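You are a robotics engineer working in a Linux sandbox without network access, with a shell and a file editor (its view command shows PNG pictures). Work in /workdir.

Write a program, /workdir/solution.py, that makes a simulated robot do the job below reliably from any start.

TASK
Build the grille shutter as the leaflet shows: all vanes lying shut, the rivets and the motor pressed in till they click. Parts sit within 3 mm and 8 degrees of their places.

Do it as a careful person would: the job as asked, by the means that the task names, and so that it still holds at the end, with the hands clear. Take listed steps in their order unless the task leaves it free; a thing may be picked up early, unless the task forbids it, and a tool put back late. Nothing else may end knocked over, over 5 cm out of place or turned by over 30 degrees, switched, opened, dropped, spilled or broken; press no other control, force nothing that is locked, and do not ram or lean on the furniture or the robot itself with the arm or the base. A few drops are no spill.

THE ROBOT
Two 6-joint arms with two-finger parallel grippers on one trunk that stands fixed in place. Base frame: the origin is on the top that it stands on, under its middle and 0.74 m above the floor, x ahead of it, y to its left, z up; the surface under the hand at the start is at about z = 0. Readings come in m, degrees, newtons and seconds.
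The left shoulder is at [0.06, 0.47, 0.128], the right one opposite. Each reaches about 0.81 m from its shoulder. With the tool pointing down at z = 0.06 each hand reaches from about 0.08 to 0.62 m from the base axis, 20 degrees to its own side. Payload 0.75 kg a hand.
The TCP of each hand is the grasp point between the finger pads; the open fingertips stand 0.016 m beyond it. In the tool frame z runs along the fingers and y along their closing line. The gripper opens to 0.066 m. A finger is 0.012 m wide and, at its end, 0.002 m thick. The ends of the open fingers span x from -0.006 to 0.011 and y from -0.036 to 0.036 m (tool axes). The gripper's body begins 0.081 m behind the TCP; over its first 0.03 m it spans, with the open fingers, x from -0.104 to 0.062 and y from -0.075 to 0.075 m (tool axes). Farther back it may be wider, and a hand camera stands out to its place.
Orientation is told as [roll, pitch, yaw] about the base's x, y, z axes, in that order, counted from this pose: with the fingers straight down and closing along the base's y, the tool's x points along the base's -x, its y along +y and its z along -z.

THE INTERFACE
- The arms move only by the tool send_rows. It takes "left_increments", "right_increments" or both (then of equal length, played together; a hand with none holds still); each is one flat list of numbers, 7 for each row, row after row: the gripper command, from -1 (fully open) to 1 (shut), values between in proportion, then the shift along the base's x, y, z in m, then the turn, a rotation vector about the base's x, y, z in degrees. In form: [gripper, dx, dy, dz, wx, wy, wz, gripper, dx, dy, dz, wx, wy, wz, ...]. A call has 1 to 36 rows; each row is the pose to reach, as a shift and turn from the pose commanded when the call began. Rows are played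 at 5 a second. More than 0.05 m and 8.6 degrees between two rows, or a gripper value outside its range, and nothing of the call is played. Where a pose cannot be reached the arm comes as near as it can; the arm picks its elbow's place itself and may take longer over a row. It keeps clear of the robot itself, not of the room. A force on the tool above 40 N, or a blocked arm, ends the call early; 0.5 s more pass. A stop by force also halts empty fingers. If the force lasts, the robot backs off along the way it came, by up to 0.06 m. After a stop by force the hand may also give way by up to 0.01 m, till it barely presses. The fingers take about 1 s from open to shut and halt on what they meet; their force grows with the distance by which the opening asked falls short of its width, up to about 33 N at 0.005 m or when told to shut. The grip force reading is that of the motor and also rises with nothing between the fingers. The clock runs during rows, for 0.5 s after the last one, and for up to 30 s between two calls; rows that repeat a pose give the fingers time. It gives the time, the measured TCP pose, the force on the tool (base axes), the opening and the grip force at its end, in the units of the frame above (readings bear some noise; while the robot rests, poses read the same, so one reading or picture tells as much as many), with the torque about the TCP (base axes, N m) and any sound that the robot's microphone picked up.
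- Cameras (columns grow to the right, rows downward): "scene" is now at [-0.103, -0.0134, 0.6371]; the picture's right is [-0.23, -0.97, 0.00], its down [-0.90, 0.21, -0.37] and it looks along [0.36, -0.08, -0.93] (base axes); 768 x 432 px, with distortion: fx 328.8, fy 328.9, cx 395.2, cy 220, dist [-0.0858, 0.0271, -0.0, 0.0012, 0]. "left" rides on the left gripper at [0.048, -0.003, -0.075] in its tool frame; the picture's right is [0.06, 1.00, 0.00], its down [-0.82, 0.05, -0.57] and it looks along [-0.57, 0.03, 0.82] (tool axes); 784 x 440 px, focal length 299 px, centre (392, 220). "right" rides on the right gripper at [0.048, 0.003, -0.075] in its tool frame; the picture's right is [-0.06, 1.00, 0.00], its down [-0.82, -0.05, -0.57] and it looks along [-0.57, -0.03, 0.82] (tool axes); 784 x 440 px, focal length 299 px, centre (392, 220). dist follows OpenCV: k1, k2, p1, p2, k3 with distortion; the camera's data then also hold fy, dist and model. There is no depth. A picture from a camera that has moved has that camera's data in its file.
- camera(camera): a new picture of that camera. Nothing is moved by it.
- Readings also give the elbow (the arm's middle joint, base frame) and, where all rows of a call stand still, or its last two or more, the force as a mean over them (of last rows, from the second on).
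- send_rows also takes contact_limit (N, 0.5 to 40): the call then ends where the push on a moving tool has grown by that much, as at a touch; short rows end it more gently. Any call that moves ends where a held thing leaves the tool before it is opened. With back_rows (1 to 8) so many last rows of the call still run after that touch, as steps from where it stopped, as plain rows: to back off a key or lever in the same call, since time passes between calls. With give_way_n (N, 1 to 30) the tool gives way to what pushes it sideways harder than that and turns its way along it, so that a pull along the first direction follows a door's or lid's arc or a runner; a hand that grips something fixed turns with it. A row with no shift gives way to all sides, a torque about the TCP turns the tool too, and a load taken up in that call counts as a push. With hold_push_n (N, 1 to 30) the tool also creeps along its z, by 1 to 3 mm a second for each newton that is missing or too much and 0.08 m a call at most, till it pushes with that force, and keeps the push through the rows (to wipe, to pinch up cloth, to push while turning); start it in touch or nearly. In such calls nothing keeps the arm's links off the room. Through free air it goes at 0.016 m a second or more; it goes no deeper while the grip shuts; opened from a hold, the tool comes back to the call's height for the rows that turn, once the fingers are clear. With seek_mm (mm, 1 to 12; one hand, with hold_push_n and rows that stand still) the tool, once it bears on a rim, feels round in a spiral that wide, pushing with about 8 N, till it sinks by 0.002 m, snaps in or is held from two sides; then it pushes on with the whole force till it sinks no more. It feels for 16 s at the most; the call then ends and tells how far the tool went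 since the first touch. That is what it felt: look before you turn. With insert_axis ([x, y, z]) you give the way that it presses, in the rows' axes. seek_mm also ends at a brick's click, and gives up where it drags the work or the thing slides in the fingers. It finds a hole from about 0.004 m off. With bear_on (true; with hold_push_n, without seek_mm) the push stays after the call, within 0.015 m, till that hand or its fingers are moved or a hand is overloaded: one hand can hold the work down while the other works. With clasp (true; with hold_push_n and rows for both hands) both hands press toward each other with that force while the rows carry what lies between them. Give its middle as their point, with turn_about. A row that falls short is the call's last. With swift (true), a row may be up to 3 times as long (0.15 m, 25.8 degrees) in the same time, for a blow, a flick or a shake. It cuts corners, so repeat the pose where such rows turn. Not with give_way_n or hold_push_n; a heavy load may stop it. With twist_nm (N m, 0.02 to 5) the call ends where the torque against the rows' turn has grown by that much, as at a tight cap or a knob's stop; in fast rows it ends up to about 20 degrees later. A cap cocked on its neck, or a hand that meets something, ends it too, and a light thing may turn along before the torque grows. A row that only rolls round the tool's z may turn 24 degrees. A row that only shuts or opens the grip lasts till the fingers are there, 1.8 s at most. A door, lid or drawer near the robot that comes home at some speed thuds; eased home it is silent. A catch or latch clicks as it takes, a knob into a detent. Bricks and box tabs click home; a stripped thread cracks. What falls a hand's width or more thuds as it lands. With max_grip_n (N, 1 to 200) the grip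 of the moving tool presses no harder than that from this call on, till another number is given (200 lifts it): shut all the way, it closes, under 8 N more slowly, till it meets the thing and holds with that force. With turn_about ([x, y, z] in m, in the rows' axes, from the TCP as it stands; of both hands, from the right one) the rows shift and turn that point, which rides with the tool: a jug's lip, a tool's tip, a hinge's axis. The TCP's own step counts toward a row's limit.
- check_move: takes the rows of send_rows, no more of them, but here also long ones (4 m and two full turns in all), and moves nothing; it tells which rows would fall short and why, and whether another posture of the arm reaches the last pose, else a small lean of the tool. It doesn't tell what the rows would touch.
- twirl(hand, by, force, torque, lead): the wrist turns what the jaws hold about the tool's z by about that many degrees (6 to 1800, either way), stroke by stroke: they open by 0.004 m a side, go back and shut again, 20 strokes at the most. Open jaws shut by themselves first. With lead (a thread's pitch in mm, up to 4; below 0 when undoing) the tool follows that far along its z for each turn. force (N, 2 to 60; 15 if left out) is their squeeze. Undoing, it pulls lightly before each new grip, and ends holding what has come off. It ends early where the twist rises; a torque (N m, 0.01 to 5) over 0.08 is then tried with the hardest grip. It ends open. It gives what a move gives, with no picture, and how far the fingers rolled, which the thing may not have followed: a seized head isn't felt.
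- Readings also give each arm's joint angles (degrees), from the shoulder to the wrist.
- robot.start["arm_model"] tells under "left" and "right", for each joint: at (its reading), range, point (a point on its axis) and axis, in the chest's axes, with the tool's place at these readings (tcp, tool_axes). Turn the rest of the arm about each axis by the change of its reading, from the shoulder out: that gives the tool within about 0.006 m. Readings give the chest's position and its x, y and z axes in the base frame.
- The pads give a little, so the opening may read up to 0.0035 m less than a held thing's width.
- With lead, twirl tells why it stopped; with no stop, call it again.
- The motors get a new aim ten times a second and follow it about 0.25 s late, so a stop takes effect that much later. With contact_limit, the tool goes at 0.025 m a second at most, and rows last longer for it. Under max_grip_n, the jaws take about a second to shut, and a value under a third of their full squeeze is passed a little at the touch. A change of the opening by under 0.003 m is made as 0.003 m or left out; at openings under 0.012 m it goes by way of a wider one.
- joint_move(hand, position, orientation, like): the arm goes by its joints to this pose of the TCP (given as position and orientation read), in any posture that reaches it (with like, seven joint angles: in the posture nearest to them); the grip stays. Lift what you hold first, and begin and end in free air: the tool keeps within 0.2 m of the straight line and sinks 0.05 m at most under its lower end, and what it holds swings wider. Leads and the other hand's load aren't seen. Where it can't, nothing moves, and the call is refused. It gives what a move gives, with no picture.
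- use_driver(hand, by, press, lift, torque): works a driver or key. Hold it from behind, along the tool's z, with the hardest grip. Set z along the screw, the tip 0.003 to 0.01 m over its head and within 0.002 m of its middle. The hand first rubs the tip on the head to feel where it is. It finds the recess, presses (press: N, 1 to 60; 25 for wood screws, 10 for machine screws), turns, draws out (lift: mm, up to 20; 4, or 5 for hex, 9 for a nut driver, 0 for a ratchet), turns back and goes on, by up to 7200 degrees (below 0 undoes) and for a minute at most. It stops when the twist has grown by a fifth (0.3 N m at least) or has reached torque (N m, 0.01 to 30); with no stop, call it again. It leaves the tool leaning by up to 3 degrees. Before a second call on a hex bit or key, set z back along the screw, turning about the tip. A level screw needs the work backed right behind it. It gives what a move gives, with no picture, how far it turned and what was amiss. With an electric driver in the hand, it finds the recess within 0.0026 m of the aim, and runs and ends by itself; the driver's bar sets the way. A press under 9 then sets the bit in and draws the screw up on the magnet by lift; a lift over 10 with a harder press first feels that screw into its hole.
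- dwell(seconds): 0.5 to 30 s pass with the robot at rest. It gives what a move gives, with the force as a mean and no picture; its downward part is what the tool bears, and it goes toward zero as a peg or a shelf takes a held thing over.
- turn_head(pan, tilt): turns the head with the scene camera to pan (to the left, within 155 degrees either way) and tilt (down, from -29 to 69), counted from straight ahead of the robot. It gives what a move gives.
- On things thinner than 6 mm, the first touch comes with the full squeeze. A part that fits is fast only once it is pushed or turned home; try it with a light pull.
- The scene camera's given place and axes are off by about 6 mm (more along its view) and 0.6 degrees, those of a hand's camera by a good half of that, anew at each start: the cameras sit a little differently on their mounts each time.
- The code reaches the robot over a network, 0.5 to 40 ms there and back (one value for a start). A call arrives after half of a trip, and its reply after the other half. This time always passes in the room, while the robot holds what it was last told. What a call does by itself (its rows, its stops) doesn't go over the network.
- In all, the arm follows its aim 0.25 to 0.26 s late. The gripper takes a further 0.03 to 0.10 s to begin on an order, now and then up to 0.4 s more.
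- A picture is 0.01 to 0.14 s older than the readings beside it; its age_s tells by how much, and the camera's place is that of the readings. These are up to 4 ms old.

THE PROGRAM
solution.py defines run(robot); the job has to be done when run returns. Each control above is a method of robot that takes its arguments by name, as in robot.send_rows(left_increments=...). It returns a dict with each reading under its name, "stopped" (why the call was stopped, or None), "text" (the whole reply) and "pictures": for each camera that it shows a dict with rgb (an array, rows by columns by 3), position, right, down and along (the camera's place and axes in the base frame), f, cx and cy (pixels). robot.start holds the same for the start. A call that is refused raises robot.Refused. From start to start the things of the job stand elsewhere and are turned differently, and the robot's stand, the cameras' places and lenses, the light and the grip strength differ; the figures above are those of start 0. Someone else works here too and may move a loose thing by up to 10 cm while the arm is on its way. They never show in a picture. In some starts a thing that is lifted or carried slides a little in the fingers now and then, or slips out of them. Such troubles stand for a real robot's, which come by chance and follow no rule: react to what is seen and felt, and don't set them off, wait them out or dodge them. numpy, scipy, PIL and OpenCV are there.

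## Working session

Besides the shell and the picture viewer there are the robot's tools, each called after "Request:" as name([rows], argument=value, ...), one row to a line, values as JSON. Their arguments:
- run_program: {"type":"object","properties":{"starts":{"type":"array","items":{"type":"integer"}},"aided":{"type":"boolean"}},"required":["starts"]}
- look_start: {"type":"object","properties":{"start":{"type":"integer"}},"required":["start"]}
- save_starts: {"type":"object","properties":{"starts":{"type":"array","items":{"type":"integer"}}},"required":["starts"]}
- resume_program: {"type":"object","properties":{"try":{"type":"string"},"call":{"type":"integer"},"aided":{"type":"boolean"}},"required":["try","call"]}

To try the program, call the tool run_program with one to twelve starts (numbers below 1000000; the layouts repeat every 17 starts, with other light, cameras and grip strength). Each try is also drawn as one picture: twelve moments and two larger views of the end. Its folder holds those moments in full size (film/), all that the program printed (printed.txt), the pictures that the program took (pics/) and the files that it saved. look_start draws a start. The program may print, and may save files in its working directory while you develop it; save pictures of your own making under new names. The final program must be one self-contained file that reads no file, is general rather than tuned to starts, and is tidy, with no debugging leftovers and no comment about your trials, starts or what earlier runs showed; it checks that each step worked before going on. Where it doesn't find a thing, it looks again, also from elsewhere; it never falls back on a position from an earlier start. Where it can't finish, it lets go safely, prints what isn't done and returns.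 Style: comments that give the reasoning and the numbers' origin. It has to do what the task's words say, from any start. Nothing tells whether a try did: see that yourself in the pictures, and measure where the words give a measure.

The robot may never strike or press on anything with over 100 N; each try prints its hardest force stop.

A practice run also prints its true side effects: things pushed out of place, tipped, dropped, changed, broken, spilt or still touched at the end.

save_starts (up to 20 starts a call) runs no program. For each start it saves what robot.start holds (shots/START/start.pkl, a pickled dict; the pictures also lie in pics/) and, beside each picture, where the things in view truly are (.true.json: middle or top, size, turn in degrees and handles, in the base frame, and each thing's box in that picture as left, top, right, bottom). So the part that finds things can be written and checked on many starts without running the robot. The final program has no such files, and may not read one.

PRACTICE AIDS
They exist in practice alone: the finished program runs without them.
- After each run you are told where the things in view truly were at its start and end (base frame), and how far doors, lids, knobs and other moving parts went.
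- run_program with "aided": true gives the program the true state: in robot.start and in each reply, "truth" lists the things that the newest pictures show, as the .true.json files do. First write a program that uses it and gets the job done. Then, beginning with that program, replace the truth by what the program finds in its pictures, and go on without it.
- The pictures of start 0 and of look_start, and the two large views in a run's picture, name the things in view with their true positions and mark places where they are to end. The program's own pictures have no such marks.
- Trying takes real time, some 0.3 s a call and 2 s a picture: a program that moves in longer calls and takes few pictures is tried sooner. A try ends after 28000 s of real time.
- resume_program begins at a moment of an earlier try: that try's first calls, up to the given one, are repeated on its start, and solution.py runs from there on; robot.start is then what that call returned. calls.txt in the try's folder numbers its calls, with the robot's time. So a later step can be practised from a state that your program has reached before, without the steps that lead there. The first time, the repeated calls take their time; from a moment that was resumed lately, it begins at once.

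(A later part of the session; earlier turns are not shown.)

View /workdir/dev/m0.png

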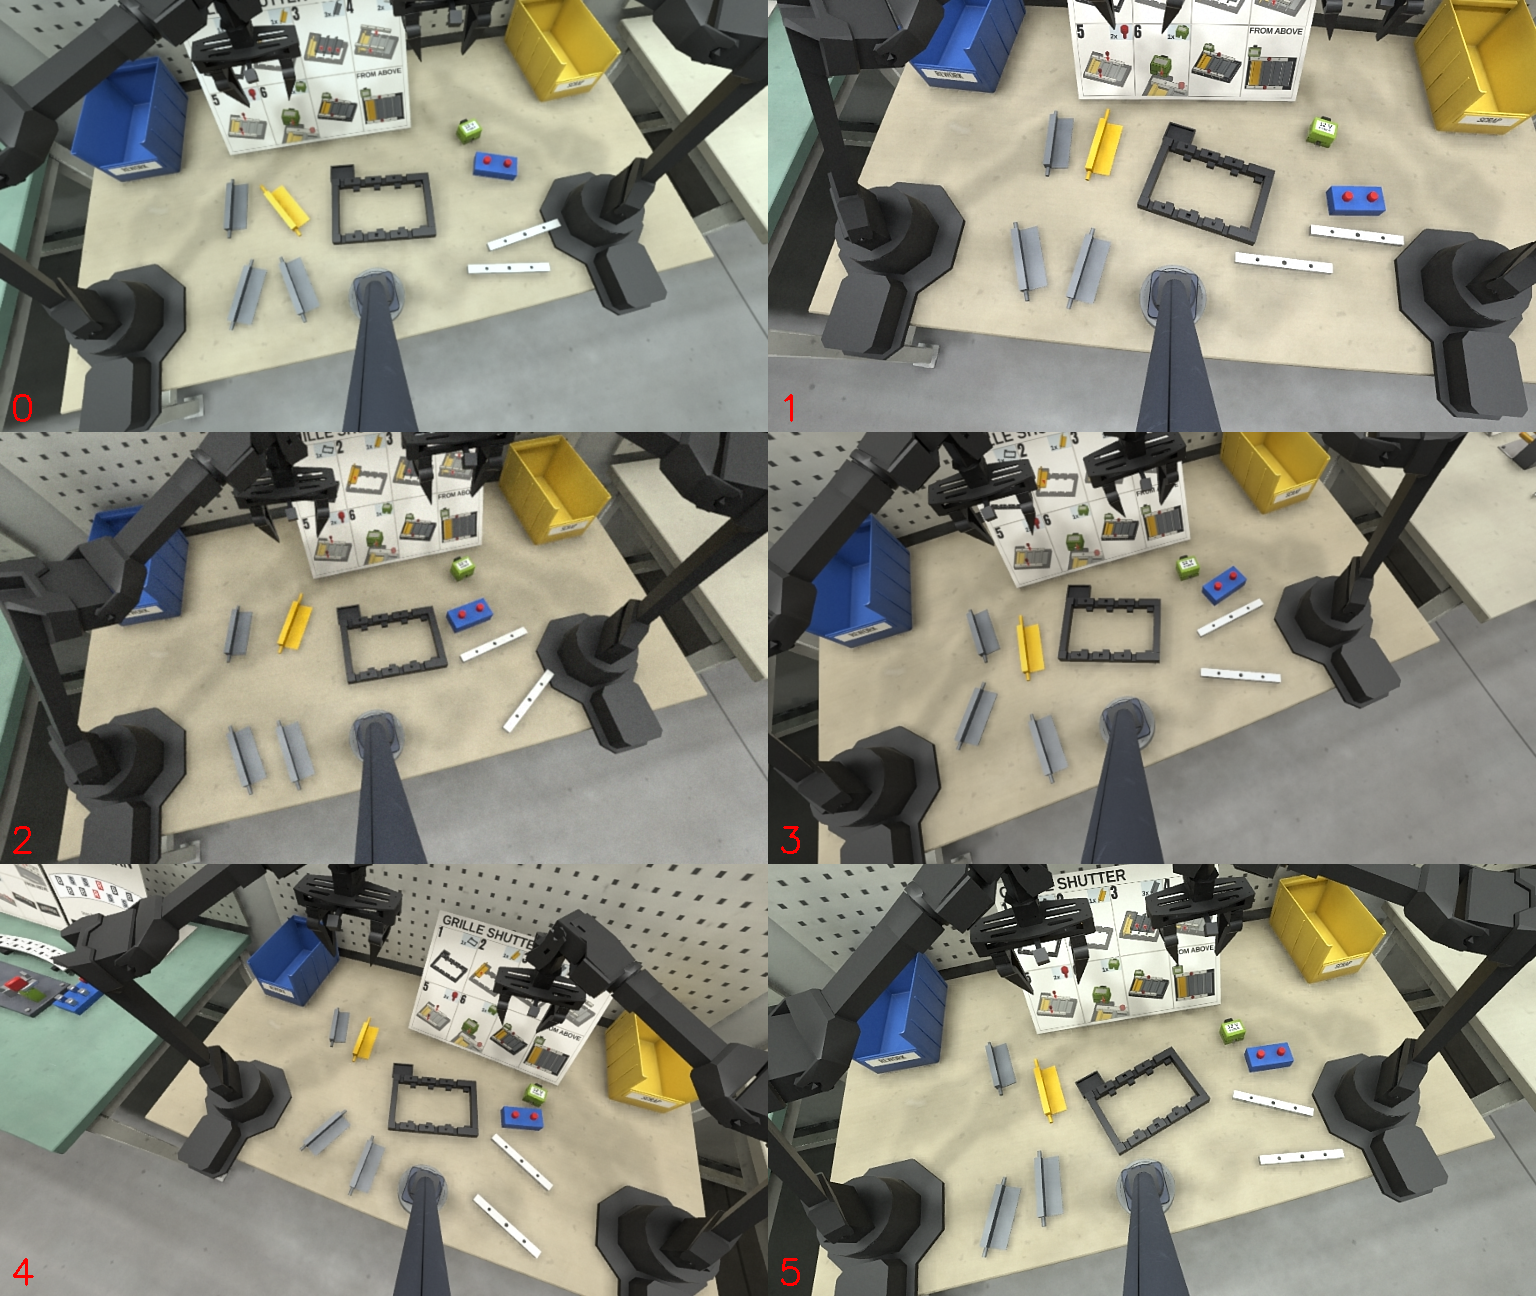

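```bash
cd /workdir; cat > dev/base0.py <<'EOF'
import numpy as np, pickle, time, cv2
from scipy.spatial.transform import Rotation as Rot
R0=np.diag([-1.,1.,-1.])
def rpy(o): return Rot.from_euler('xyz',o,degrees=True).as_matrix()@R0
class Rig:
    def __init__(s,robot):
        s.r=robot; s.last=robot.start; s.log=[]; s.n=0
        s.cmd={h:(np.array(s.last[h+'_position']),rpy(s.last[h+'_orientation'])) for h in('left','right')}
        s.g={'left':-1,'right':-1}
    def pose(s,h): return np.array(s.last[h+'_position']),rpy(s.last[h+'_orientation'])
    def go(s,h,p=None,o=None,g=None,step=0.04,hold=0,**kw):
        p0,Q0=s.cmd[h]
        p=p0 if p is None else np.array(p,float); Q=Q0 if o is None else (rpy(o) if np.ndim(o)==1 else o)
        if g is not None: s.g[h]=g
        w=Rot.from_matrix(Q@Q0.T).as_rotvec(degrees=True)
        n=int(max(1,np.ceil(np.linalg.norm(p-p0)/step),np.ceil(np.linalg.norm(w)/8)))
        rows=[[s.g[h],*((p-p0)*k/n),*(w*k/n)] for k in list(range(1,n+1))+[n]*hold]
        s.last=s.r.send_rows(**{h+'_increments':[float(v) for r in rows for v in r]},**kw)
        s.cmd[h]=(p,Q)
        l=s.last
        print(h,'cmd',np.round(p,4),np.round(Rot.from_matrix(Q@R0).as_euler('xyz',degrees=True),1),'got',l[h+'_position'],l[h+'_orientation'],'F',l[h+'_force'],'w',l[h+'_grip_width'],'q',l[h+'_joint angles'],l['stopped'],list(l.get('pictures',{})))
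        return l
    def snap(s,c,tag=''):
        l=s.r.camera(camera=c)
        pickle.dump(dict(l),open(f's{s.n:03d}_{c}{tag}.pkl','wb')); print('snap',s.n,c,tag); s.n+=1
        return l
EOF
cat dev/base0.py > solution.py; cat >> solution.py <<'EOF'
def run(robot):
    R=Rig(robot)
    l=R.go('right',[0.25,-0.32,0.25],[0,0,0]); print(l['text']); print(l.keys())
    R.go('left',[0.25,0.32,0.25],[0,0,0])
    l=robot.turn_head(pan=5,tilt=42); print(l['text'], list(l.get('pictures',{})))
    l=R.snap('scene'); print(l['text']); print(l.keys()); print(l.get('truth'))
    robot.turn_head(pan=0,tilt=68)
    R.snap('scene')
    for z,x in((0.215,0.44),(0.10,0.36)):
        for y in (0.2,0.1,0.0,-0.1):
            R.go('left',[x,y,z+0.04],[0,-35,0]); R.snap('left')
        R.go('left',[0.3,0.2,0.25],[0,-35,0])
    R.go('left',[0.25,0.32,0.25],[0,0,0])
EOF
```

```text
(no output)
```

Request:
run_program(starts=[0], aided=true)

```text
start 0: the program ran to its end; ended at 22 s after 25 calls; force stops 0; side effects: none; picture: runs/003_start0/film.png
truly, at the start (base frame, m): shutter frame middle [0.198, -0.048, 0.015], turned -98.0 degrees; drive vane middle [0.232, 0.151, 0.009], turned -62.0 degrees; shutter vane middle [0.253, 0.254, 0.009], turned -95.0 degrees; shutter vane middle [0.057, 0.142, 0.009], turned -77.0 degrees; shutter vane middle [0.06, 0.241, 0.009], turned -112.0 degrees; keeper bar middle [0.057, -0.314, 0.006], turned -84.0 degrees; keeper bar middle [-0.001, -0.259, 0.006], turned -102.0 degrees; push rivet middle [0.227, -0.286, 0.022], turned -112.0 degrees; push rivet middle [0.211, -0.327, 0.022], turned -112.0 degrees; shutter motor middle [0.32, -0.275, 0.018], turned -75.0 degrees; leaflet middle [0.472, 0.051,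 0.133], turned -93.0 degrees; rivet holder middle [0.219, -0.306, 0.013], turned -112.0 degrees; parts bin middle [0.49, 0.45, 0.063], turned -93.0 degrees
truly, at the end (base frame, m): shutter frame middle [0.198, -0.048, 0.015], turned -98.0 degrees; drive vane middle [0.232, 0.151, 0.009], turned -62.0 degrees; shutter vane middle [0.253, 0.254, 0.009], turned -95.0 degrees; shutter vane middle [0.057, 0.142, 0.009], turned -77.0 degrees; shutter vane middle [0.06, 0.241, 0.009], turned -112.0 degrees; keeper bar middle [0.057, -0.314, 0.006], turned -84.0 degrees; keeper bar middle [-0.001, -0.259, 0.006], turned -102.0 degrees; push rivet middle [0.227, -0.286, 0.022], turned -112.0 degrees; push rivet middle [0.211, -0.327, 0.022], turned -112.0 degrees; shutter motor middle [0.32, -0.275, 0.018], turned -75.0 degrees; rivet holder middle [0.219, -0.306, 0.013], turned -112.0 degrees; parts bin middle [0.49, 0.45, 0.063], turned -93.0 degrees; parts bin middle [0.49, -0.55, 0.063], turned -87.0 degrees
: 'parts bin', 'centre': [0.49, 0.45, 0.063], 'size': [0.15, 0.235, 0.125], 'yaw': -93.0, 'tilt': 0, 'foot_top_z': [0.0, 0.125], 'handles': [[0.375, 0.456, 0.065]]}, {'name': 'leaflet', 'centre': [0.472, 0.051, 0.133], 'size': [0.42, 0.193, 0.265], 'yaw': -93.0, 'tilt': 0, 'foot_top_z': [0.0, 0.265]}, {'name': 'parts bin', 'centre': [0.49, -0.55, 0.063], 'size': [0.15, 0.235, 0.125], 'yaw': -87.0, 'tilt': 0, 'foot_top_z': [0.0, 0.125], 'handles': [[0.376, -0.556, 0.065]]}]
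snap 1 scene 
left cmd [0.44  0.2   0.255] [  0. -35.   0.] got [0.4386, 0.2031, 0.2534] [0.5, -34.0, -0.9] F [-3.5, 4.9, -3.2] w 0.066 q [45.0, 3.5, 0.0, 87.5, -25.7, 65.9, 50.0] None []
snap 2 left 
left cmd [0.44  0.1   0.255] [  0. -35.   0.] got [0.4397, 0.1025, 0.2514] [0.5, -34.5, -1.3] F [-4.8, 6.4, -3.6] w 0.066 q [54.0, 19.1, 0.0, 66.3, -28.2, 74.4, 55.5] None []
snap 3 left 
left cmd [0.44  0.    0.255] [  0. -35.   0.] got [0.4415, 0.0094, 0.2464] [1.2, -34.2, -1.4] F [-3.0, 4.9, -2.9] w 0.066 q [59.8, 48.2, 0.0, 16.6, -29.4, 95.8, 50.5] None []
snap 4 left 
left cmd [ 0.44  -0.1    0.255] [  0. -35.   0.] got [0.4421, 0.0089, 0.252] [0.2, -34.8, -0.7] F [-1.0, 2.4, 0.1] w 0.066 q [59.8, 49.1, 0.0, 13.9, -29.6, 96.6, 50.2] None []
snap 5 left 
left cmd [0.3  0.2  0.25] [  0. -35.   0.] got [0.3002, 0.3044, 0.2557] [-0.5, -35.3, -0.6] F [2.3, -4.3, 3.0] w 0.066 q [52.5, -29.3, 0.0, 119.3, -28.9, 68.8, 57.3] None []
left cmd [0.36 0.2  0.14] [  0. -35.   0.] got [0.3556, 0.3064, 0.1473] [-0.7, -35.3, -0.7] F [0.1, -0.6, 3.9] w 0.066 q [41.6, -17.5, 0.0, 131.4, -33.1, 42.5, 60.7] None []
snap 6 left 
left cmd [0.36 0.1  0.14] [  0. -35.   0.] got [0.3547, 0.213, 0.1389] [0.3, -34.7, -1.0] F [-3.2, 4.7, -1.5] w 0.066 q [54.7, -3.3, 0.0, 118.5, -37.5, 49.4, 74.9] None []
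snap 7 left 
left cmd [0.36 0.   0.14] [  0. -35.   0.] got [0.358, 0.116, 0.1401] [0.7, -35.0, -1.4] F [-2.7, 5.6, -1.0] w 0.066 q [62.6, 11.5, 0.0, 99.3, -37.1, 57.4, 78.6] None []
snap 8 left 
left cmd [ 0.36 -0.1   0.14] [  0. -35.   0.] got [0.3589, 0.0145, 0.1388] [0.6, -35.0, -0.8] F [-3.2, 7.7, -1.7] w 0.066 q [68.0, 29.0, 0.0, 72.3, -35.0, 68.3, 77.7] None []
snap 9 left 
left cmd [0.3  0.2  0.25] [  0. -35.   0.] got [0.2988, 0.3073, 0.2577] [-0.5, -35.4, -0.5] F [1.5, -3.0, 2.5] w 0.066 q [52.3, -29.9, 0.0, 119.4, -28.7, 69.1, 56.9] None []
left cmd [0.25 0.32 0.25] [0. 0. 0.] got [0.2464, 0.4297, 0.2537] [-0.9, 0.0, -0.1] F [-3.4, 0.3, -4.1] w 0.066 q [11.3, -31.8, 0.0, 114.3, 0.9, 97.4, 11.3] None []
```

```bash
cd /workdir; ls runs/003_start0 runs/003_start0/pics; head -c 4500 runs/003_start0/printed.txt; cat runs/003_start0/calls.txt | cut -c1-200 | head; python -c "
import cv2,pickle,glob,numpy as np
fs=sorted(glob.glob('runs/003_start0/s*_left.pkl'))
ims=[pickle.load(open(f,'rb'))['pictures']['left']['rgb'][::-1,::-1,::-1] for f in fs]
cv2.imwrite('dev/a.png',np.vstack([np.hstack([ims[1],ims[2]]),np.hstack([ims[6],ims[7]])]))
"
```

```text
runs/003_start0:
calls.txt
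film
film.png
pics
printed.txt
s000_scene.pkl
s001_scene.pkl
s002_left.pkl
s003_left.pkl
s004_left.pkl
s005_left.pkl
s006_left.pkl
s007_left.pkl
s008_left.pkl
s009_left.pkl
solution.py

runs/003_start0/pics:
000_left.json
000_left.png
000_right.json
000_right.png
000_scene.json
000_scene.png
004_scene.json
004_scene.png
006_scene.json
006_scene.png
008_left.json
008_left.png
010_left.json
010_left.png
012_left.json
012_left.png
014_left.json
014_left.png
018_left.json
018_left.png
021_left.json
021_left.png
023_left.json
023_left.png
025_left.json
025_left.png
right cmd [ 0.25 -0.32  0.25] [0. 0. 0.] got [0.2513, -0.3186, 0.2546] [0.2, -0.1, 0.0] F [2.6, 2.6, 2.8] w 0.066 q [38.3, -21.7, 0.0, 106.8, 0.1, 94.7, 38.2] None []
time: 1.4
left_position: [0.3361, 0.1074, 0.211]
left_orientation: [0.9, 0.8, -0.4]
left_force: [1.0, -2.4, 1.2]
left_moment: [0.05, 0.0, 0.0]
left_grip_width: 0.066
left_grasp_force: 0.0
left_joint angles: [52.7, 20.5, 0.0, 65.2, 0.1, 95.6, 52.3]
left_elbow: [0.158, 0.3419, 0.3878]
right_position: [0.2513, -0.3186, 0.2546]
right_orientation: [0.2, -0.1, 0.0]
right_force: [2.6, 2.6, 2.8]
right_moment: [-0.02, 0.02, -0.06]
right_grip_width: 0.066
right_grasp_force: 0.1
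right_joint angles: [38.3, -21.7, 0.0, 106.8, 0.1, 94.7, 38.2]
right_elbow: [0.0161, -0.505, 0.4291]
right joints allow a turn about the tool's z of: [130.0, -210.0]
chest position: [0.0001, 0.0001, 0.128]
chest axes: [[1.0, 0.0, 0.0], [0.0, 1.0, 0.0], [0.0, 0.0, 1.0]]
head pan, tilt: [-13.2, 68.3]
dict_keys(['stopped', 'text', 'time', 'left_position', 'left_orientation', 'left_force', 'left_moment', 'left_grip_width', 'left_grasp_force', 'left_joint angles', 'left_elbow', 'right_position', 'right_orientation', 'right_force', 'right_moment', 'right_grip_width', 'right_grasp_force', 'right_joint angles', 'right_elbow', "right joints allow a turn about the tool's z of", 'chest position', 'chest axes', 'head pan, tilt', 'truth', 'pictures'])
left cmd [0.25 0.32 0.25] [0. 0. 0.] got [0.2512, 0.316, 0.2577] [-0.6, -0.2, -0.2] F [3.3, -3.5, 2.9] w 0.066 q [38.6, -21.6, 0.0, 106.1, 0.4, 95.0, 38.4] None []
time: 4.5
left_position: [0.2502, 0.3166, 0.2571]
left_orientation: [-0.5, 0.0, -0.2]
left_force: [2.1, -2.7, 2.5]
left_moment: [0.02, -0.06, 0.13]
left_grip_width: 0.066
left_grasp_force: 0.0
left_joint angles: [38.5, -21.7, 0.0, 106.3, 0.4, 95.1, 38.3]
left_elbow: [0.0169, 0.504, 0.429]
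right_position: [0.2506, -0.3194, 0.2542]
right_orientation: [0.3, 0.0, 0.0]
right_force: [2.3, 3.4, 2.4]
right_moment: [-0.03, -0.06, -0.07]
right_grip_width: 0.066
right_grasp_force: 0.0
right_joint angles: [38.2, -21.9, 0.0, 107.1, 0.2, 94.7, 38.1]
right_elbow: [0.0161, -0.505, 0.4291]
chest position: [0.0001, 0.0001, 0.128]
chest axes: [[1.0, 0.0, 0.0], [0.0, 1.0, 0.0], [0.0, 0.0, 1.0]]
head pan, tilt: [5.1, 42.0] []
snap 0 scene 
taken
dict_keys(['stopped', 'text', 'taken', 'truth', 'pictures'])
[{'name': 'shutter frame', 'centre': [0.198, -0.048, 0.015], 'size': [0.21, 0.18, 0.029], 'yaw': -98.0, 'tilt': 0, 'foot_top_z': [0.0, 0.029]}, {'name': 'drive vane', 'centre': [0.232, 0.151, 0.009], 'size': [0.042, 0.152, 0.018], 'yaw': -62.0, 'tilt': 0, 'foot_top_z': [0.0, 0.018]}, {'name': 'shutter vane', 'centre': [0.253, 0.254, 0.009], 'size': [0.042, 0.138, 0.018], 'yaw': -95.0, 'tilt': 0, 'foot_top_z': [0.0, 0.018]}, {'name': 'shutter vane', 'centre': [0.057, 0.142, 0.009], 'size': [0.042, 0.138, 0.018], 'yaw': -77.0, 'tilt': 0, 'foot_top_z': [0.0, 0.018]}, {'name': 'shutter vane', 'centre': [0.06, 0.241, 0.009], 'size': [0.042, 0.138, 0.018], 'yaw': -112.0, 'tilt': 0, 'foot_top_z': [0.0, 0.018]}, {'name': 'push rivet', 'centre': [0.227, -0.286, 0.022], 'size': [0.016, 0.016, 0.032], 'yaw': -112.0, 'tilt': 0, 'foot_top_z': [0.006, 0.038]}, {'name': 'push rivet', 'centre': [0.211, -0.327, 0.022], 'size': [0.016, 0.016, 0.032], 'yaw': -112.0, 'tilt': 0, 'foot_top_z': [0.006, 0.038]}, {'name': 'shutter motor', 'centre': [0.32, -0.275, 0.018], 'size': [0.044, 0.046, 0.036], 'yaw': -75.0, 'tilt': 0, 'foot_top_z': [0.0, 0.036]}, {'name': 'rivet holder', 'centre': [0.219, -0.306, 0.013], 'size': [0.09, 0.045, 0.026], 'yaw': -112.0, 'tilt': 0, 'foot_top_z': [0.0, 0.026]}, {'name':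 'parts bin', 'centre': [0.49, 0.45, 0.063], 'size': [0.15, 0.235, 0.125], 'yaw': -93.0, 'tilt': 0, 'foot_top_z': [0.0, 0.125], 'handles': [[0.375, 0.456, 0.065]]}, {'name': 'leaflet', 'centre': [0.472, 0.051, 0.133], 'size': [0.42, 0.193, 0.265], 'yaw': -93.0, 'tilt': 0, 'foot_top_z': [0.0, 0.265]}, {'name': 'parts bin', 'centre': [0.49, -0.55, 0.063], 'size': [0.15, 0.235, 0.125], 'yaw': -87.0, 'tilt': 0, 'foot_top_z': [0.0, 0.125], 'handles': [[0.376, -0.556, 0.065]]}]
snap 1 scene 
left cmd [0.44  0.2   0.255] [  0. -35.   0.] got [0.4386, 0.2031, 0.2534] [0.5, -34.0, -0.9] F [-3.5, 4.9, -3.2] w 0.066 q [45.0, 3.5, 0.0, 87.5, -25.7, 65.9, 50.0] None []
snap 2 left 
left cmd [0.44  0.1   0.255] [  0. -35.   0.] got [0.4397, 0.1025, 0.2514] [0.5, -34.5, -1.3] F [-4.8, 6.4, -3.6] w 0.066 q [54.0, 19.1, 0.0, 66.3, -28.2, 74.4, 55.5] None [1 1.4 s send_rows
2 3.1 s send_rows
3 4.5 s turn_head
4 4.5 s camera
5 5.8 s turn_head
6 5.9 s camera
7 7.7 s send_rows
8 7.7 s camera
9 8.8 s send_rows
10 8.9 s camera
```

View /workdir/dev/a.png

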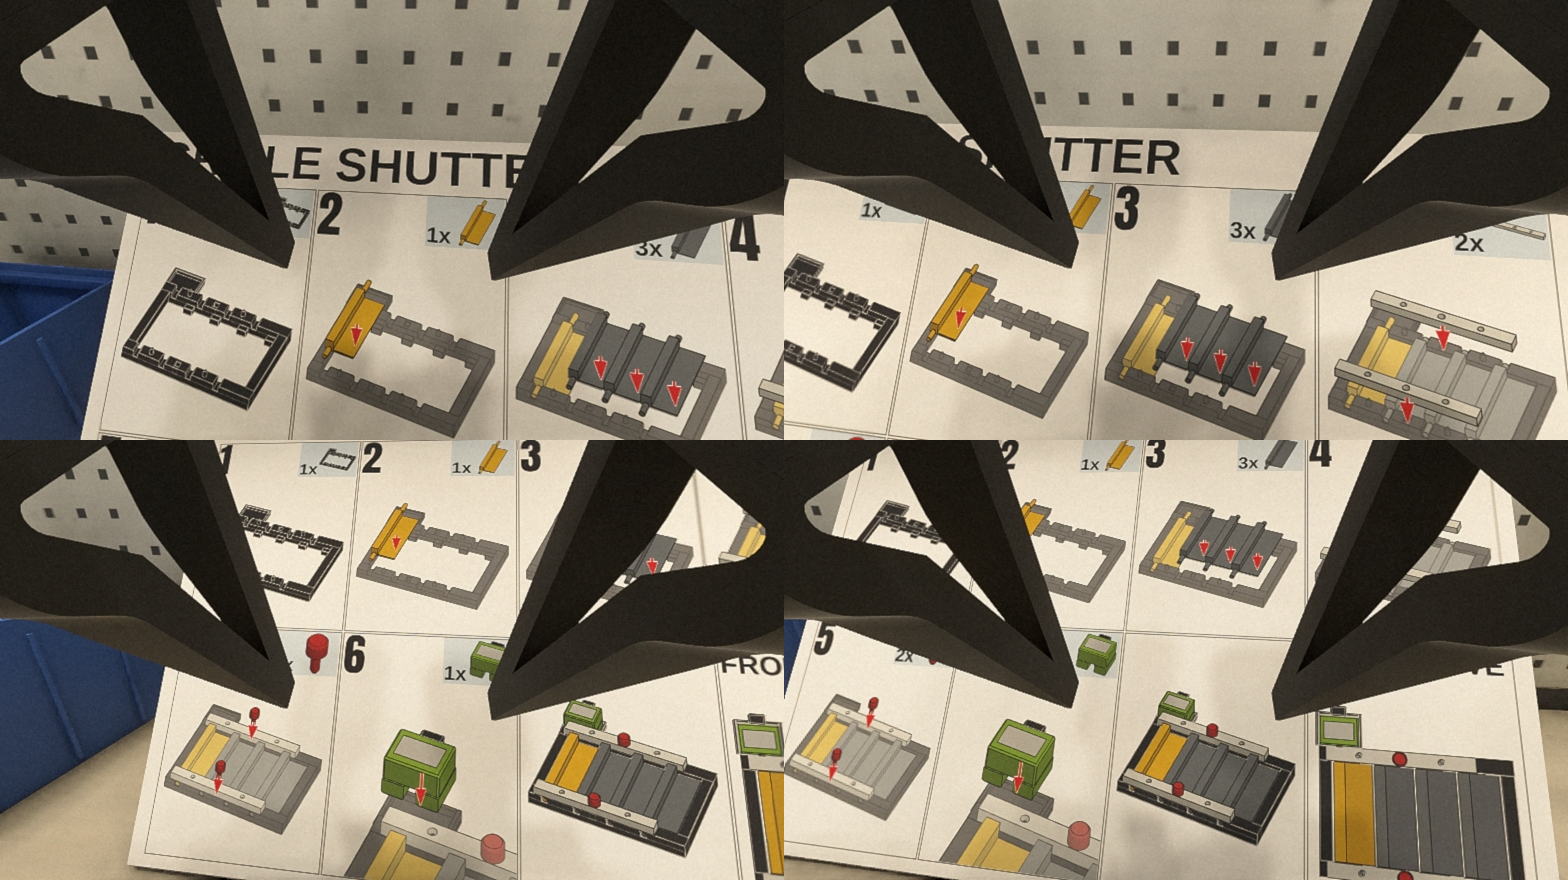

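```bash
cd /workdir; cat dev/base0.py > solution.py; cat >> solution.py <<'EOF'
def view(R,h,target,dist,o,ang=14):
    Q=rpy(o); a=np.radians(ang)
    d=Q@np.array([-np.sin(a),0,np.cos(a)])
    cam=np.array(target)-dist*d
    p=cam-Q@np.array([0.048,0,-0.075])
    R.go(h,p,o,hold=2); R.snap(h)
    pickle.dump(dict(R.last),open(f'r{R.n-1:03d}.pkl','wb'))
def run(robot):
    R=Rig(robot)
    R.go('right',[0.25,-0.32,0.25],[0,0,0])
    h='left'
    F=[0.19,-0.048,0.02]
    view(R,h,F,0.28,[0,0,0],18)
    view(R,h,F,0.22,[0,15,0],20)
    view(R,h,[0.25,0.01,0.02],0.14,[0,10,0])
    view(R,h,[0.24,-0.07,0.02],0.14,[0,-15,0])
    view(R,h,[0.25,0.01,0.02],0.15,[0,-35,0])
    view(R,h,[0.13,-0.0,0.02],0.14,[0,12,0])
    view(R,h,[0.13,-0.0,0.02],0.16,[0,40,0])
    view(R,h,[0.26,0.02,0.02],0.16,[0,35,0])
    view(R,h,[0.26,0.02,0.02],0.16,[0,-30,-90])
    view(R,h,[0.14,0.02,0.02],0.16,[0,-30,-90])
    view(R,h,F,0.25,[0,0,-90],20)
    V=[0.232,0.151,0.009]
    view(R,h,V,0.15,[0,10,-62])
    view(R,h,V,0.15,[0,-35,-62])
    view(R,h,V,0.2,[0,15,28],18)
    view(R,h,[0.175,0.12,0.009],0.14,[0,-40,28])
    view(R,h,V,0.17,[0,-20,28],22)
    V=[0.253,0.254,0.009]
    view(R,h,V,0.17,[0,-20,-5],22)
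    view(R,h,[0.19,0.26,0.009],0.14,[0,-40,-5])
    view(R,h,V,0.14,[0,10,-95])
    R.go('left',[0.25,0.32,0.25],[0,0,0])
    h='right'
    M=[0.32,-0.275,0.02]
    view(R,h,M,0.14,[0,14,15])
    view(R,h,M,0.15,[0,-35,15])
    view(R,h,M,0.15,[0,40,15])
    view(R,h,M,0.15,[0,-40,105])
    view(R,h,[0.219,-0.306,0.03],0.15,[0,-35,-22])
    view(R,h,[0.219,-0.306,0.03],0.14,[0,12,-22])
    view(R,h,[0.02,-0.27,0.01],0.17,[0,12,-5])
    view(R,h,[0.02,-0.27,0.01],0.17,[0,-30,-5])
    view(R,h,[0.02,-0.27,0.01],0.2,[0,0,60])
    view(R,h,F,0.25,[0,0,80],20)
    view(R,h,[0.18,-0.12,0.02],0.16,[0,-30,80])
    view(R,h,[0.23,-0.1,0.02],0.15,[0,5,0])
    view(R,h,[0.12,-0.09,0.02],0.15,[0,12,0])
    R.go('right',[0.25,-0.32,0.25],[0,0,0])
EOF
```

```text
(no output)
```

Request:
run_program(starts=[0])

```text
start 0: the program ran to its end; ended at 82 s after 67 calls; force stops 0; side effects: none; picture: runs/004_start0/film.png
truly, at the start (base frame, m): shutter frame middle [0.198, -0.048, 0.015], turned -98.0 degrees; drive vane middle [0.232, 0.151, 0.009], turned -62.0 degrees; shutter vane middle [0.253, 0.254, 0.009], turned -95.0 degrees; shutter vane middle [0.057, 0.142, 0.009], turned -77.0 degrees; shutter vane middle [0.06, 0.241, 0.009], turned -112.0 degrees; keeper bar middle [0.057, -0.314, 0.006], turned -84.0 degrees; keeper bar middle [-0.001, -0.259, 0.006], turned -102.0 degrees; push rivet middle [0.227, -0.286, 0.022], turned -112.0 degrees; push rivet middle [0.211, -0.327, 0.022], turned -112.0 degrees; shutter motor middle [0.32, -0.275, 0.018], turned -75.0 degrees; leaflet middle [0.472, 0.051, 0.133], turned -93.0 degrees; rivet holder middle [0.219, -0.306, 0.013], turned -112.0 degrees; parts bin middle [0.49, 0.45,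 0.063], turned -93.0 degrees
truly, at the end (base frame, m): shutter frame middle [0.198, -0.048, 0.015], turned -98.0 degrees; drive vane middle [0.232, 0.151, 0.009], turned -62.0 degrees; shutter vane middle [0.253, 0.254, 0.009], turned -95.0 degrees; shutter vane middle [0.057, 0.142, 0.009], turned -77.0 degrees; shutter vane middle [0.06, 0.241, 0.009], turned -112.0 degrees; keeper bar middle [0.057, -0.314, 0.006], turned -84.0 degrees; keeper bar middle [-0.001, -0.259, 0.006], turned -102.0 degrees; push rivet middle [0.227, -0.286, 0.022], turned -112.0 degrees; push rivet middle [0.211, -0.327, 0.022], turned -112.0 degrees; shutter motor middle [0.32, -0.275, 0.018], turned -75.0 degrees; rivet holder middle [0.219, -0.306, 0.013], turned -112.0 degrees; parts bin middle [0.49, 0.45, 0.063], turned -93.0 degrees; parts bin middle [0.49, -0.55, 0.063], turned -87.0 degrees; leaflet middle [0.511, 0.057, 0.133], turned -89.0 degrees
283   0.0845] [  0. -35.  15.] got [0.2888, -0.2846, 0.0872] [0.3, -35.1, 15.0] F [3.8, 3.7, -1.2] w 0.066 q [52.6, -19.8, 0.0, 146.6, -42.3, 30.9, 70.0] None []
snap 20 right 
right cmd [ 0.3725 -0.2609  0.0665] [ 0. 40. 15.] got [0.3678, -0.2626, 0.0683] [0.4, 40.0, 14.7] F [-7.4, -3.5, 0.3] w 0.066 q [28.9, 34.5, 0.0, 79.1, 9.8, 105.3, 13.5] None []
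snap 21 right 
right cmd [ 0.3294 -0.3101  0.0816] [  0. -40. 105.] got [0.3274, -0.3102, 0.0847] [1.8, -40.4, 104.5] F [2.9, 0.9, -0.2] w 0.066 q [6.8, 2.8, 0.0, 126.0, 43.7, 67.4, -121.8] None []
snap 22 right 
right cmd [ 0.1904 -0.2944  0.0945] [  0. -35. -22.] got [0.1906, -0.2999, 0.098] [-0.2, -35.9, -21.3] F [1.1, -3.9, -0.4] w 0.066 q [84.2, -17.0, 0.0, 142.2, -36.8, 70.3, 123.1] None []
snap 23 right 
right cmd [ 0.2435 -0.3159  0.0866] [  0.  12. -22.] got [0.2376, -0.3171, 0.0895] [0.3, 11.6, -22.1] F [-4.4, -1.3, -0.8] w 0.066 q [32.5, -12.3, 0.0, 132.1, 10.5, 67.2, 49.9] None []
snap 24 right 
right cmd [ 0.0453 -0.2722  0.0966] [ 0. 12. -5.] got [0.0442, -0.2751, 0.1003] [0.0, 11.1, -5.4] F [1.2, 0.6, -0.7] w 0.066 q [83.3, -26.2, 0.0, 141.3, 12.3, 65.7, 83.5] None []
snap 25 right 
right cmd [-0.0189 -0.2666  0.0913] [ -0. -30.  -5.] got [-0.0168, -0.2701, 0.0956] [0.2, -31.1, -4.6] F [2.6, -2.4, -1.2] w 0.066 q [130.9, -6.5, 0.0, 130.2, -21.7, 80.2, 143.7] None []
snap 26 right 
right cmd [ 0.0198 -0.2703  0.1291] [ 0.  0. 60.] got [0.0196, -0.2749, 0.1303] [0.2, 0.2, 60.2] F [-1.1, -1.0, -3.7] w 0.066 q [101.3, -27.6, 0.0, 135.4, 0.3, 72.3, 41.0] None []
snap 27 right 
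right cmd [ 0.1835 -0.0849  0.1799] [ 0.  0. 80.] got [0.1812, -0.0891, 0.1814] [0.9, 0.5, 80.0] F [-2.5, -5.7, -2.4] w 0.066 q [72.0, 8.6, 0.0, 88.0, 0.8, 84.1, -8.1] None []
snap 28 right 
right cmd [ 0.1744 -0.1516  0.0941] [  0. -30.  80.] got [0.1719, -0.1521, 0.0976] [1.5, -29.3, 80.0] F [1.4, 5.2, 0.0] w 0.066 q [65.6, -13.1, 0.0, 135.8, 17.0, 30.2, -27.5] None []
snap 29 right 
right cmd [ 0.2478 -0.1     0.0893] [0. 5. 0.] got [0.244, -0.1052, 0.0897] [0.0, 4.8, 0.5] F [-2.8, -4.3, 0.2] w 0.066 q [61.2, 15.6, 0.0, 96.3, 4.5, 70.4, 59.0] None []
snap 30 right 
right cmd [ 0.1461 -0.09    0.0866] [ 0. 12.  0.] got [0.1471, -0.0928, 0.0842] [-0.7, 11.4, -0.2] F [2.9, 6.2, -0.2] w 0.066 q [71.5, 13.5, 0.0, 101.3, 11.3, 69.9, 67.3] None []
snap 31 right 
right cmd [ 0.25 -0.32  0.25] [0. 0. 0.] got [0.2478, -0.3194, 0.2479] [-0.1, 0.5, -0.2] F [-0.7, 0.5, -3.2] w 0.066 q [38.5, -22.0, 0.0, 108.3, 0.3, 94.2, 38.7] None []
```

```bash
cd /workdir; cat > dev/mont.py <<'EOF'
import sys,glob,pickle,cv2,numpy as np
run=sys.argv[1]; ids=[int(a) for a in sys.argv[2].split(',')]
ims=[]
for i in ids:
    f=glob.glob(f'runs/{run}*/s{i:03d}_*.pkl')[0]
    p=list(pickle.load(open(f,'rb'))['pictures'].values())[0]
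    im=p['rgb'][:,:,::-1].copy()
    im=(255*(im/255.)**0.65).astype(np.uint8)
    im=cv2.resize(im,(784,440))
    cv2.putText(im,str(i),(10,420),0,1,(0,0,255),2); ims.append(im)
if len(ims)%2: ims.append(ims[0]*0)
cv2.imwrite('dev/a.png',np.vstack([np.hstack(ims[i:i+2]) for i in range(0,len(ims),2)]))
EOF
python dev/mont.py 004 0,1,2,3,4,5
```

```text
(no output)
```

View /workdir/dev/a.png

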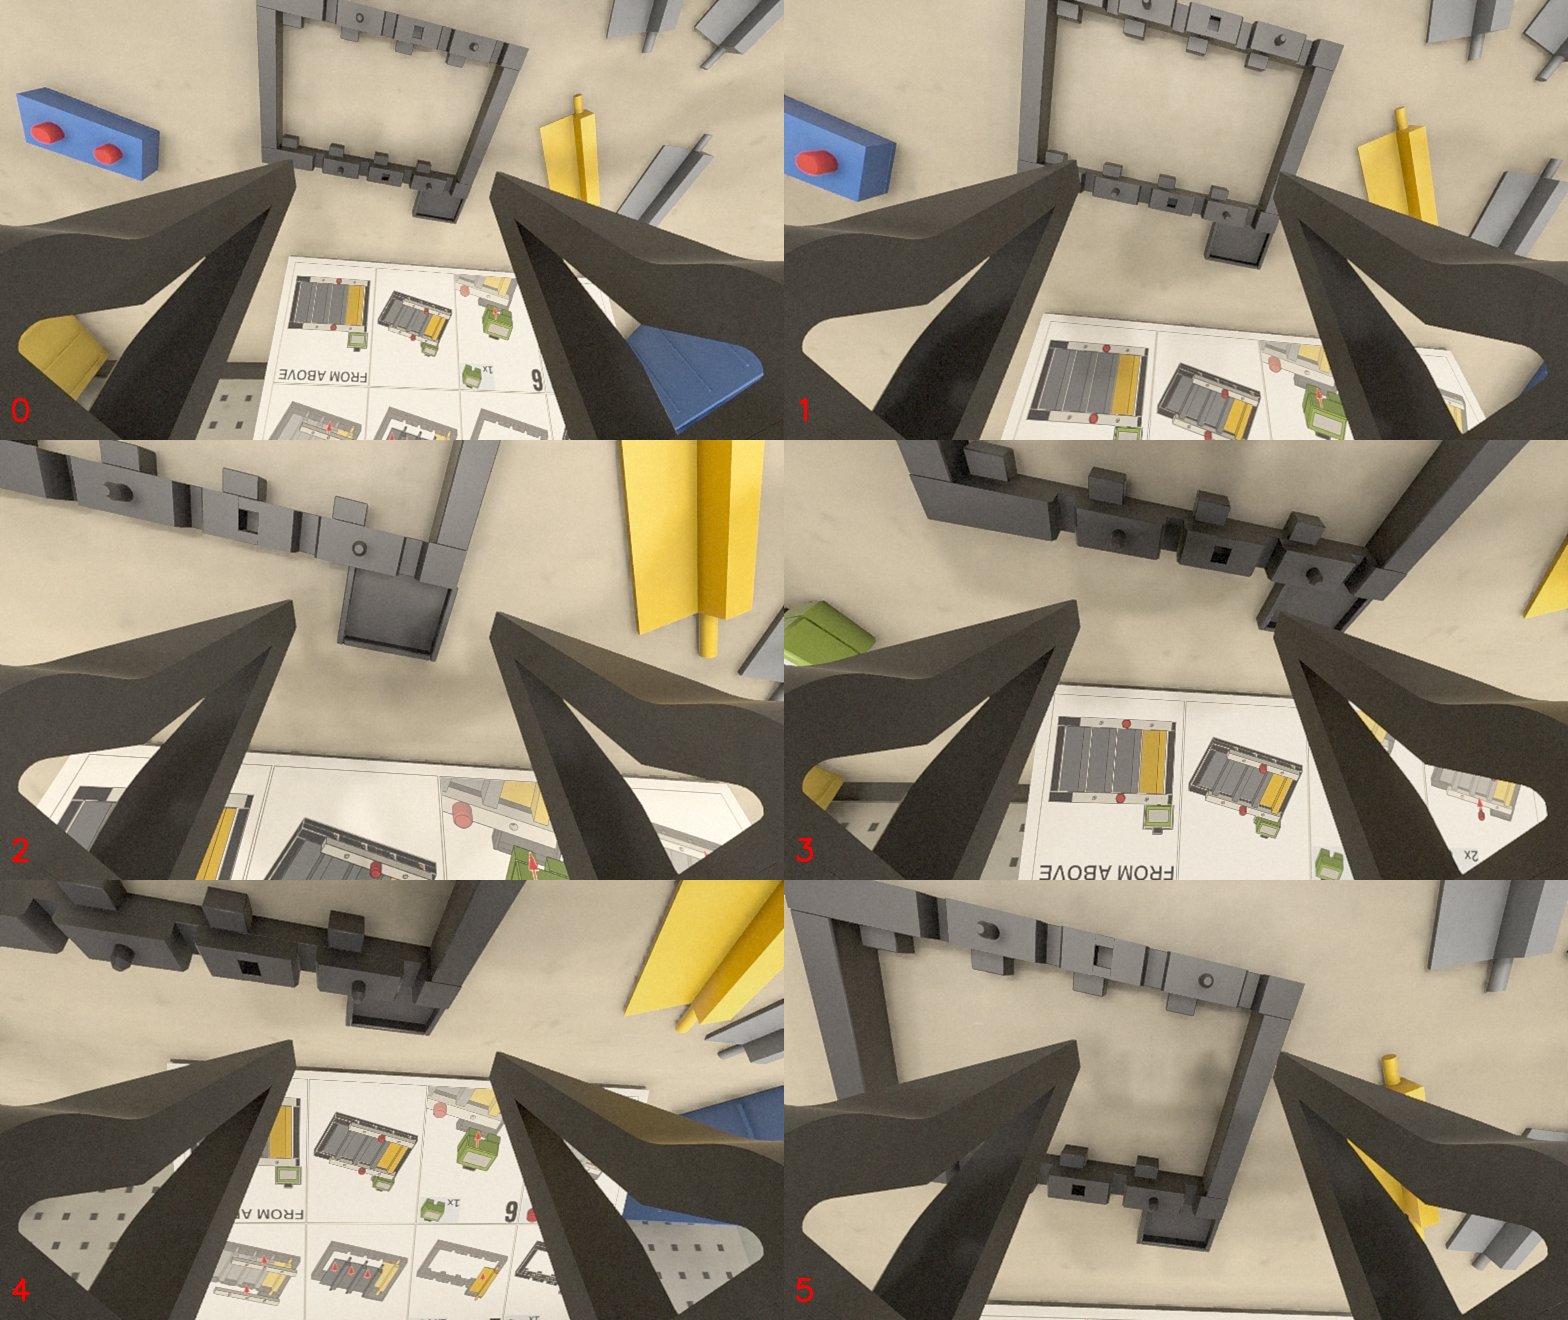

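```bash
cd /workdir; python dev/mont.py 004 6,7,8,9,10,29; cp dev/a.png dev/b.png;  python dev/mont.py 004 11,12,14,15,17,18; cp dev/a.png dev/c.png; python dev/mont.py 004 19,20,21,22,23,25
```

```text
(no output)
```

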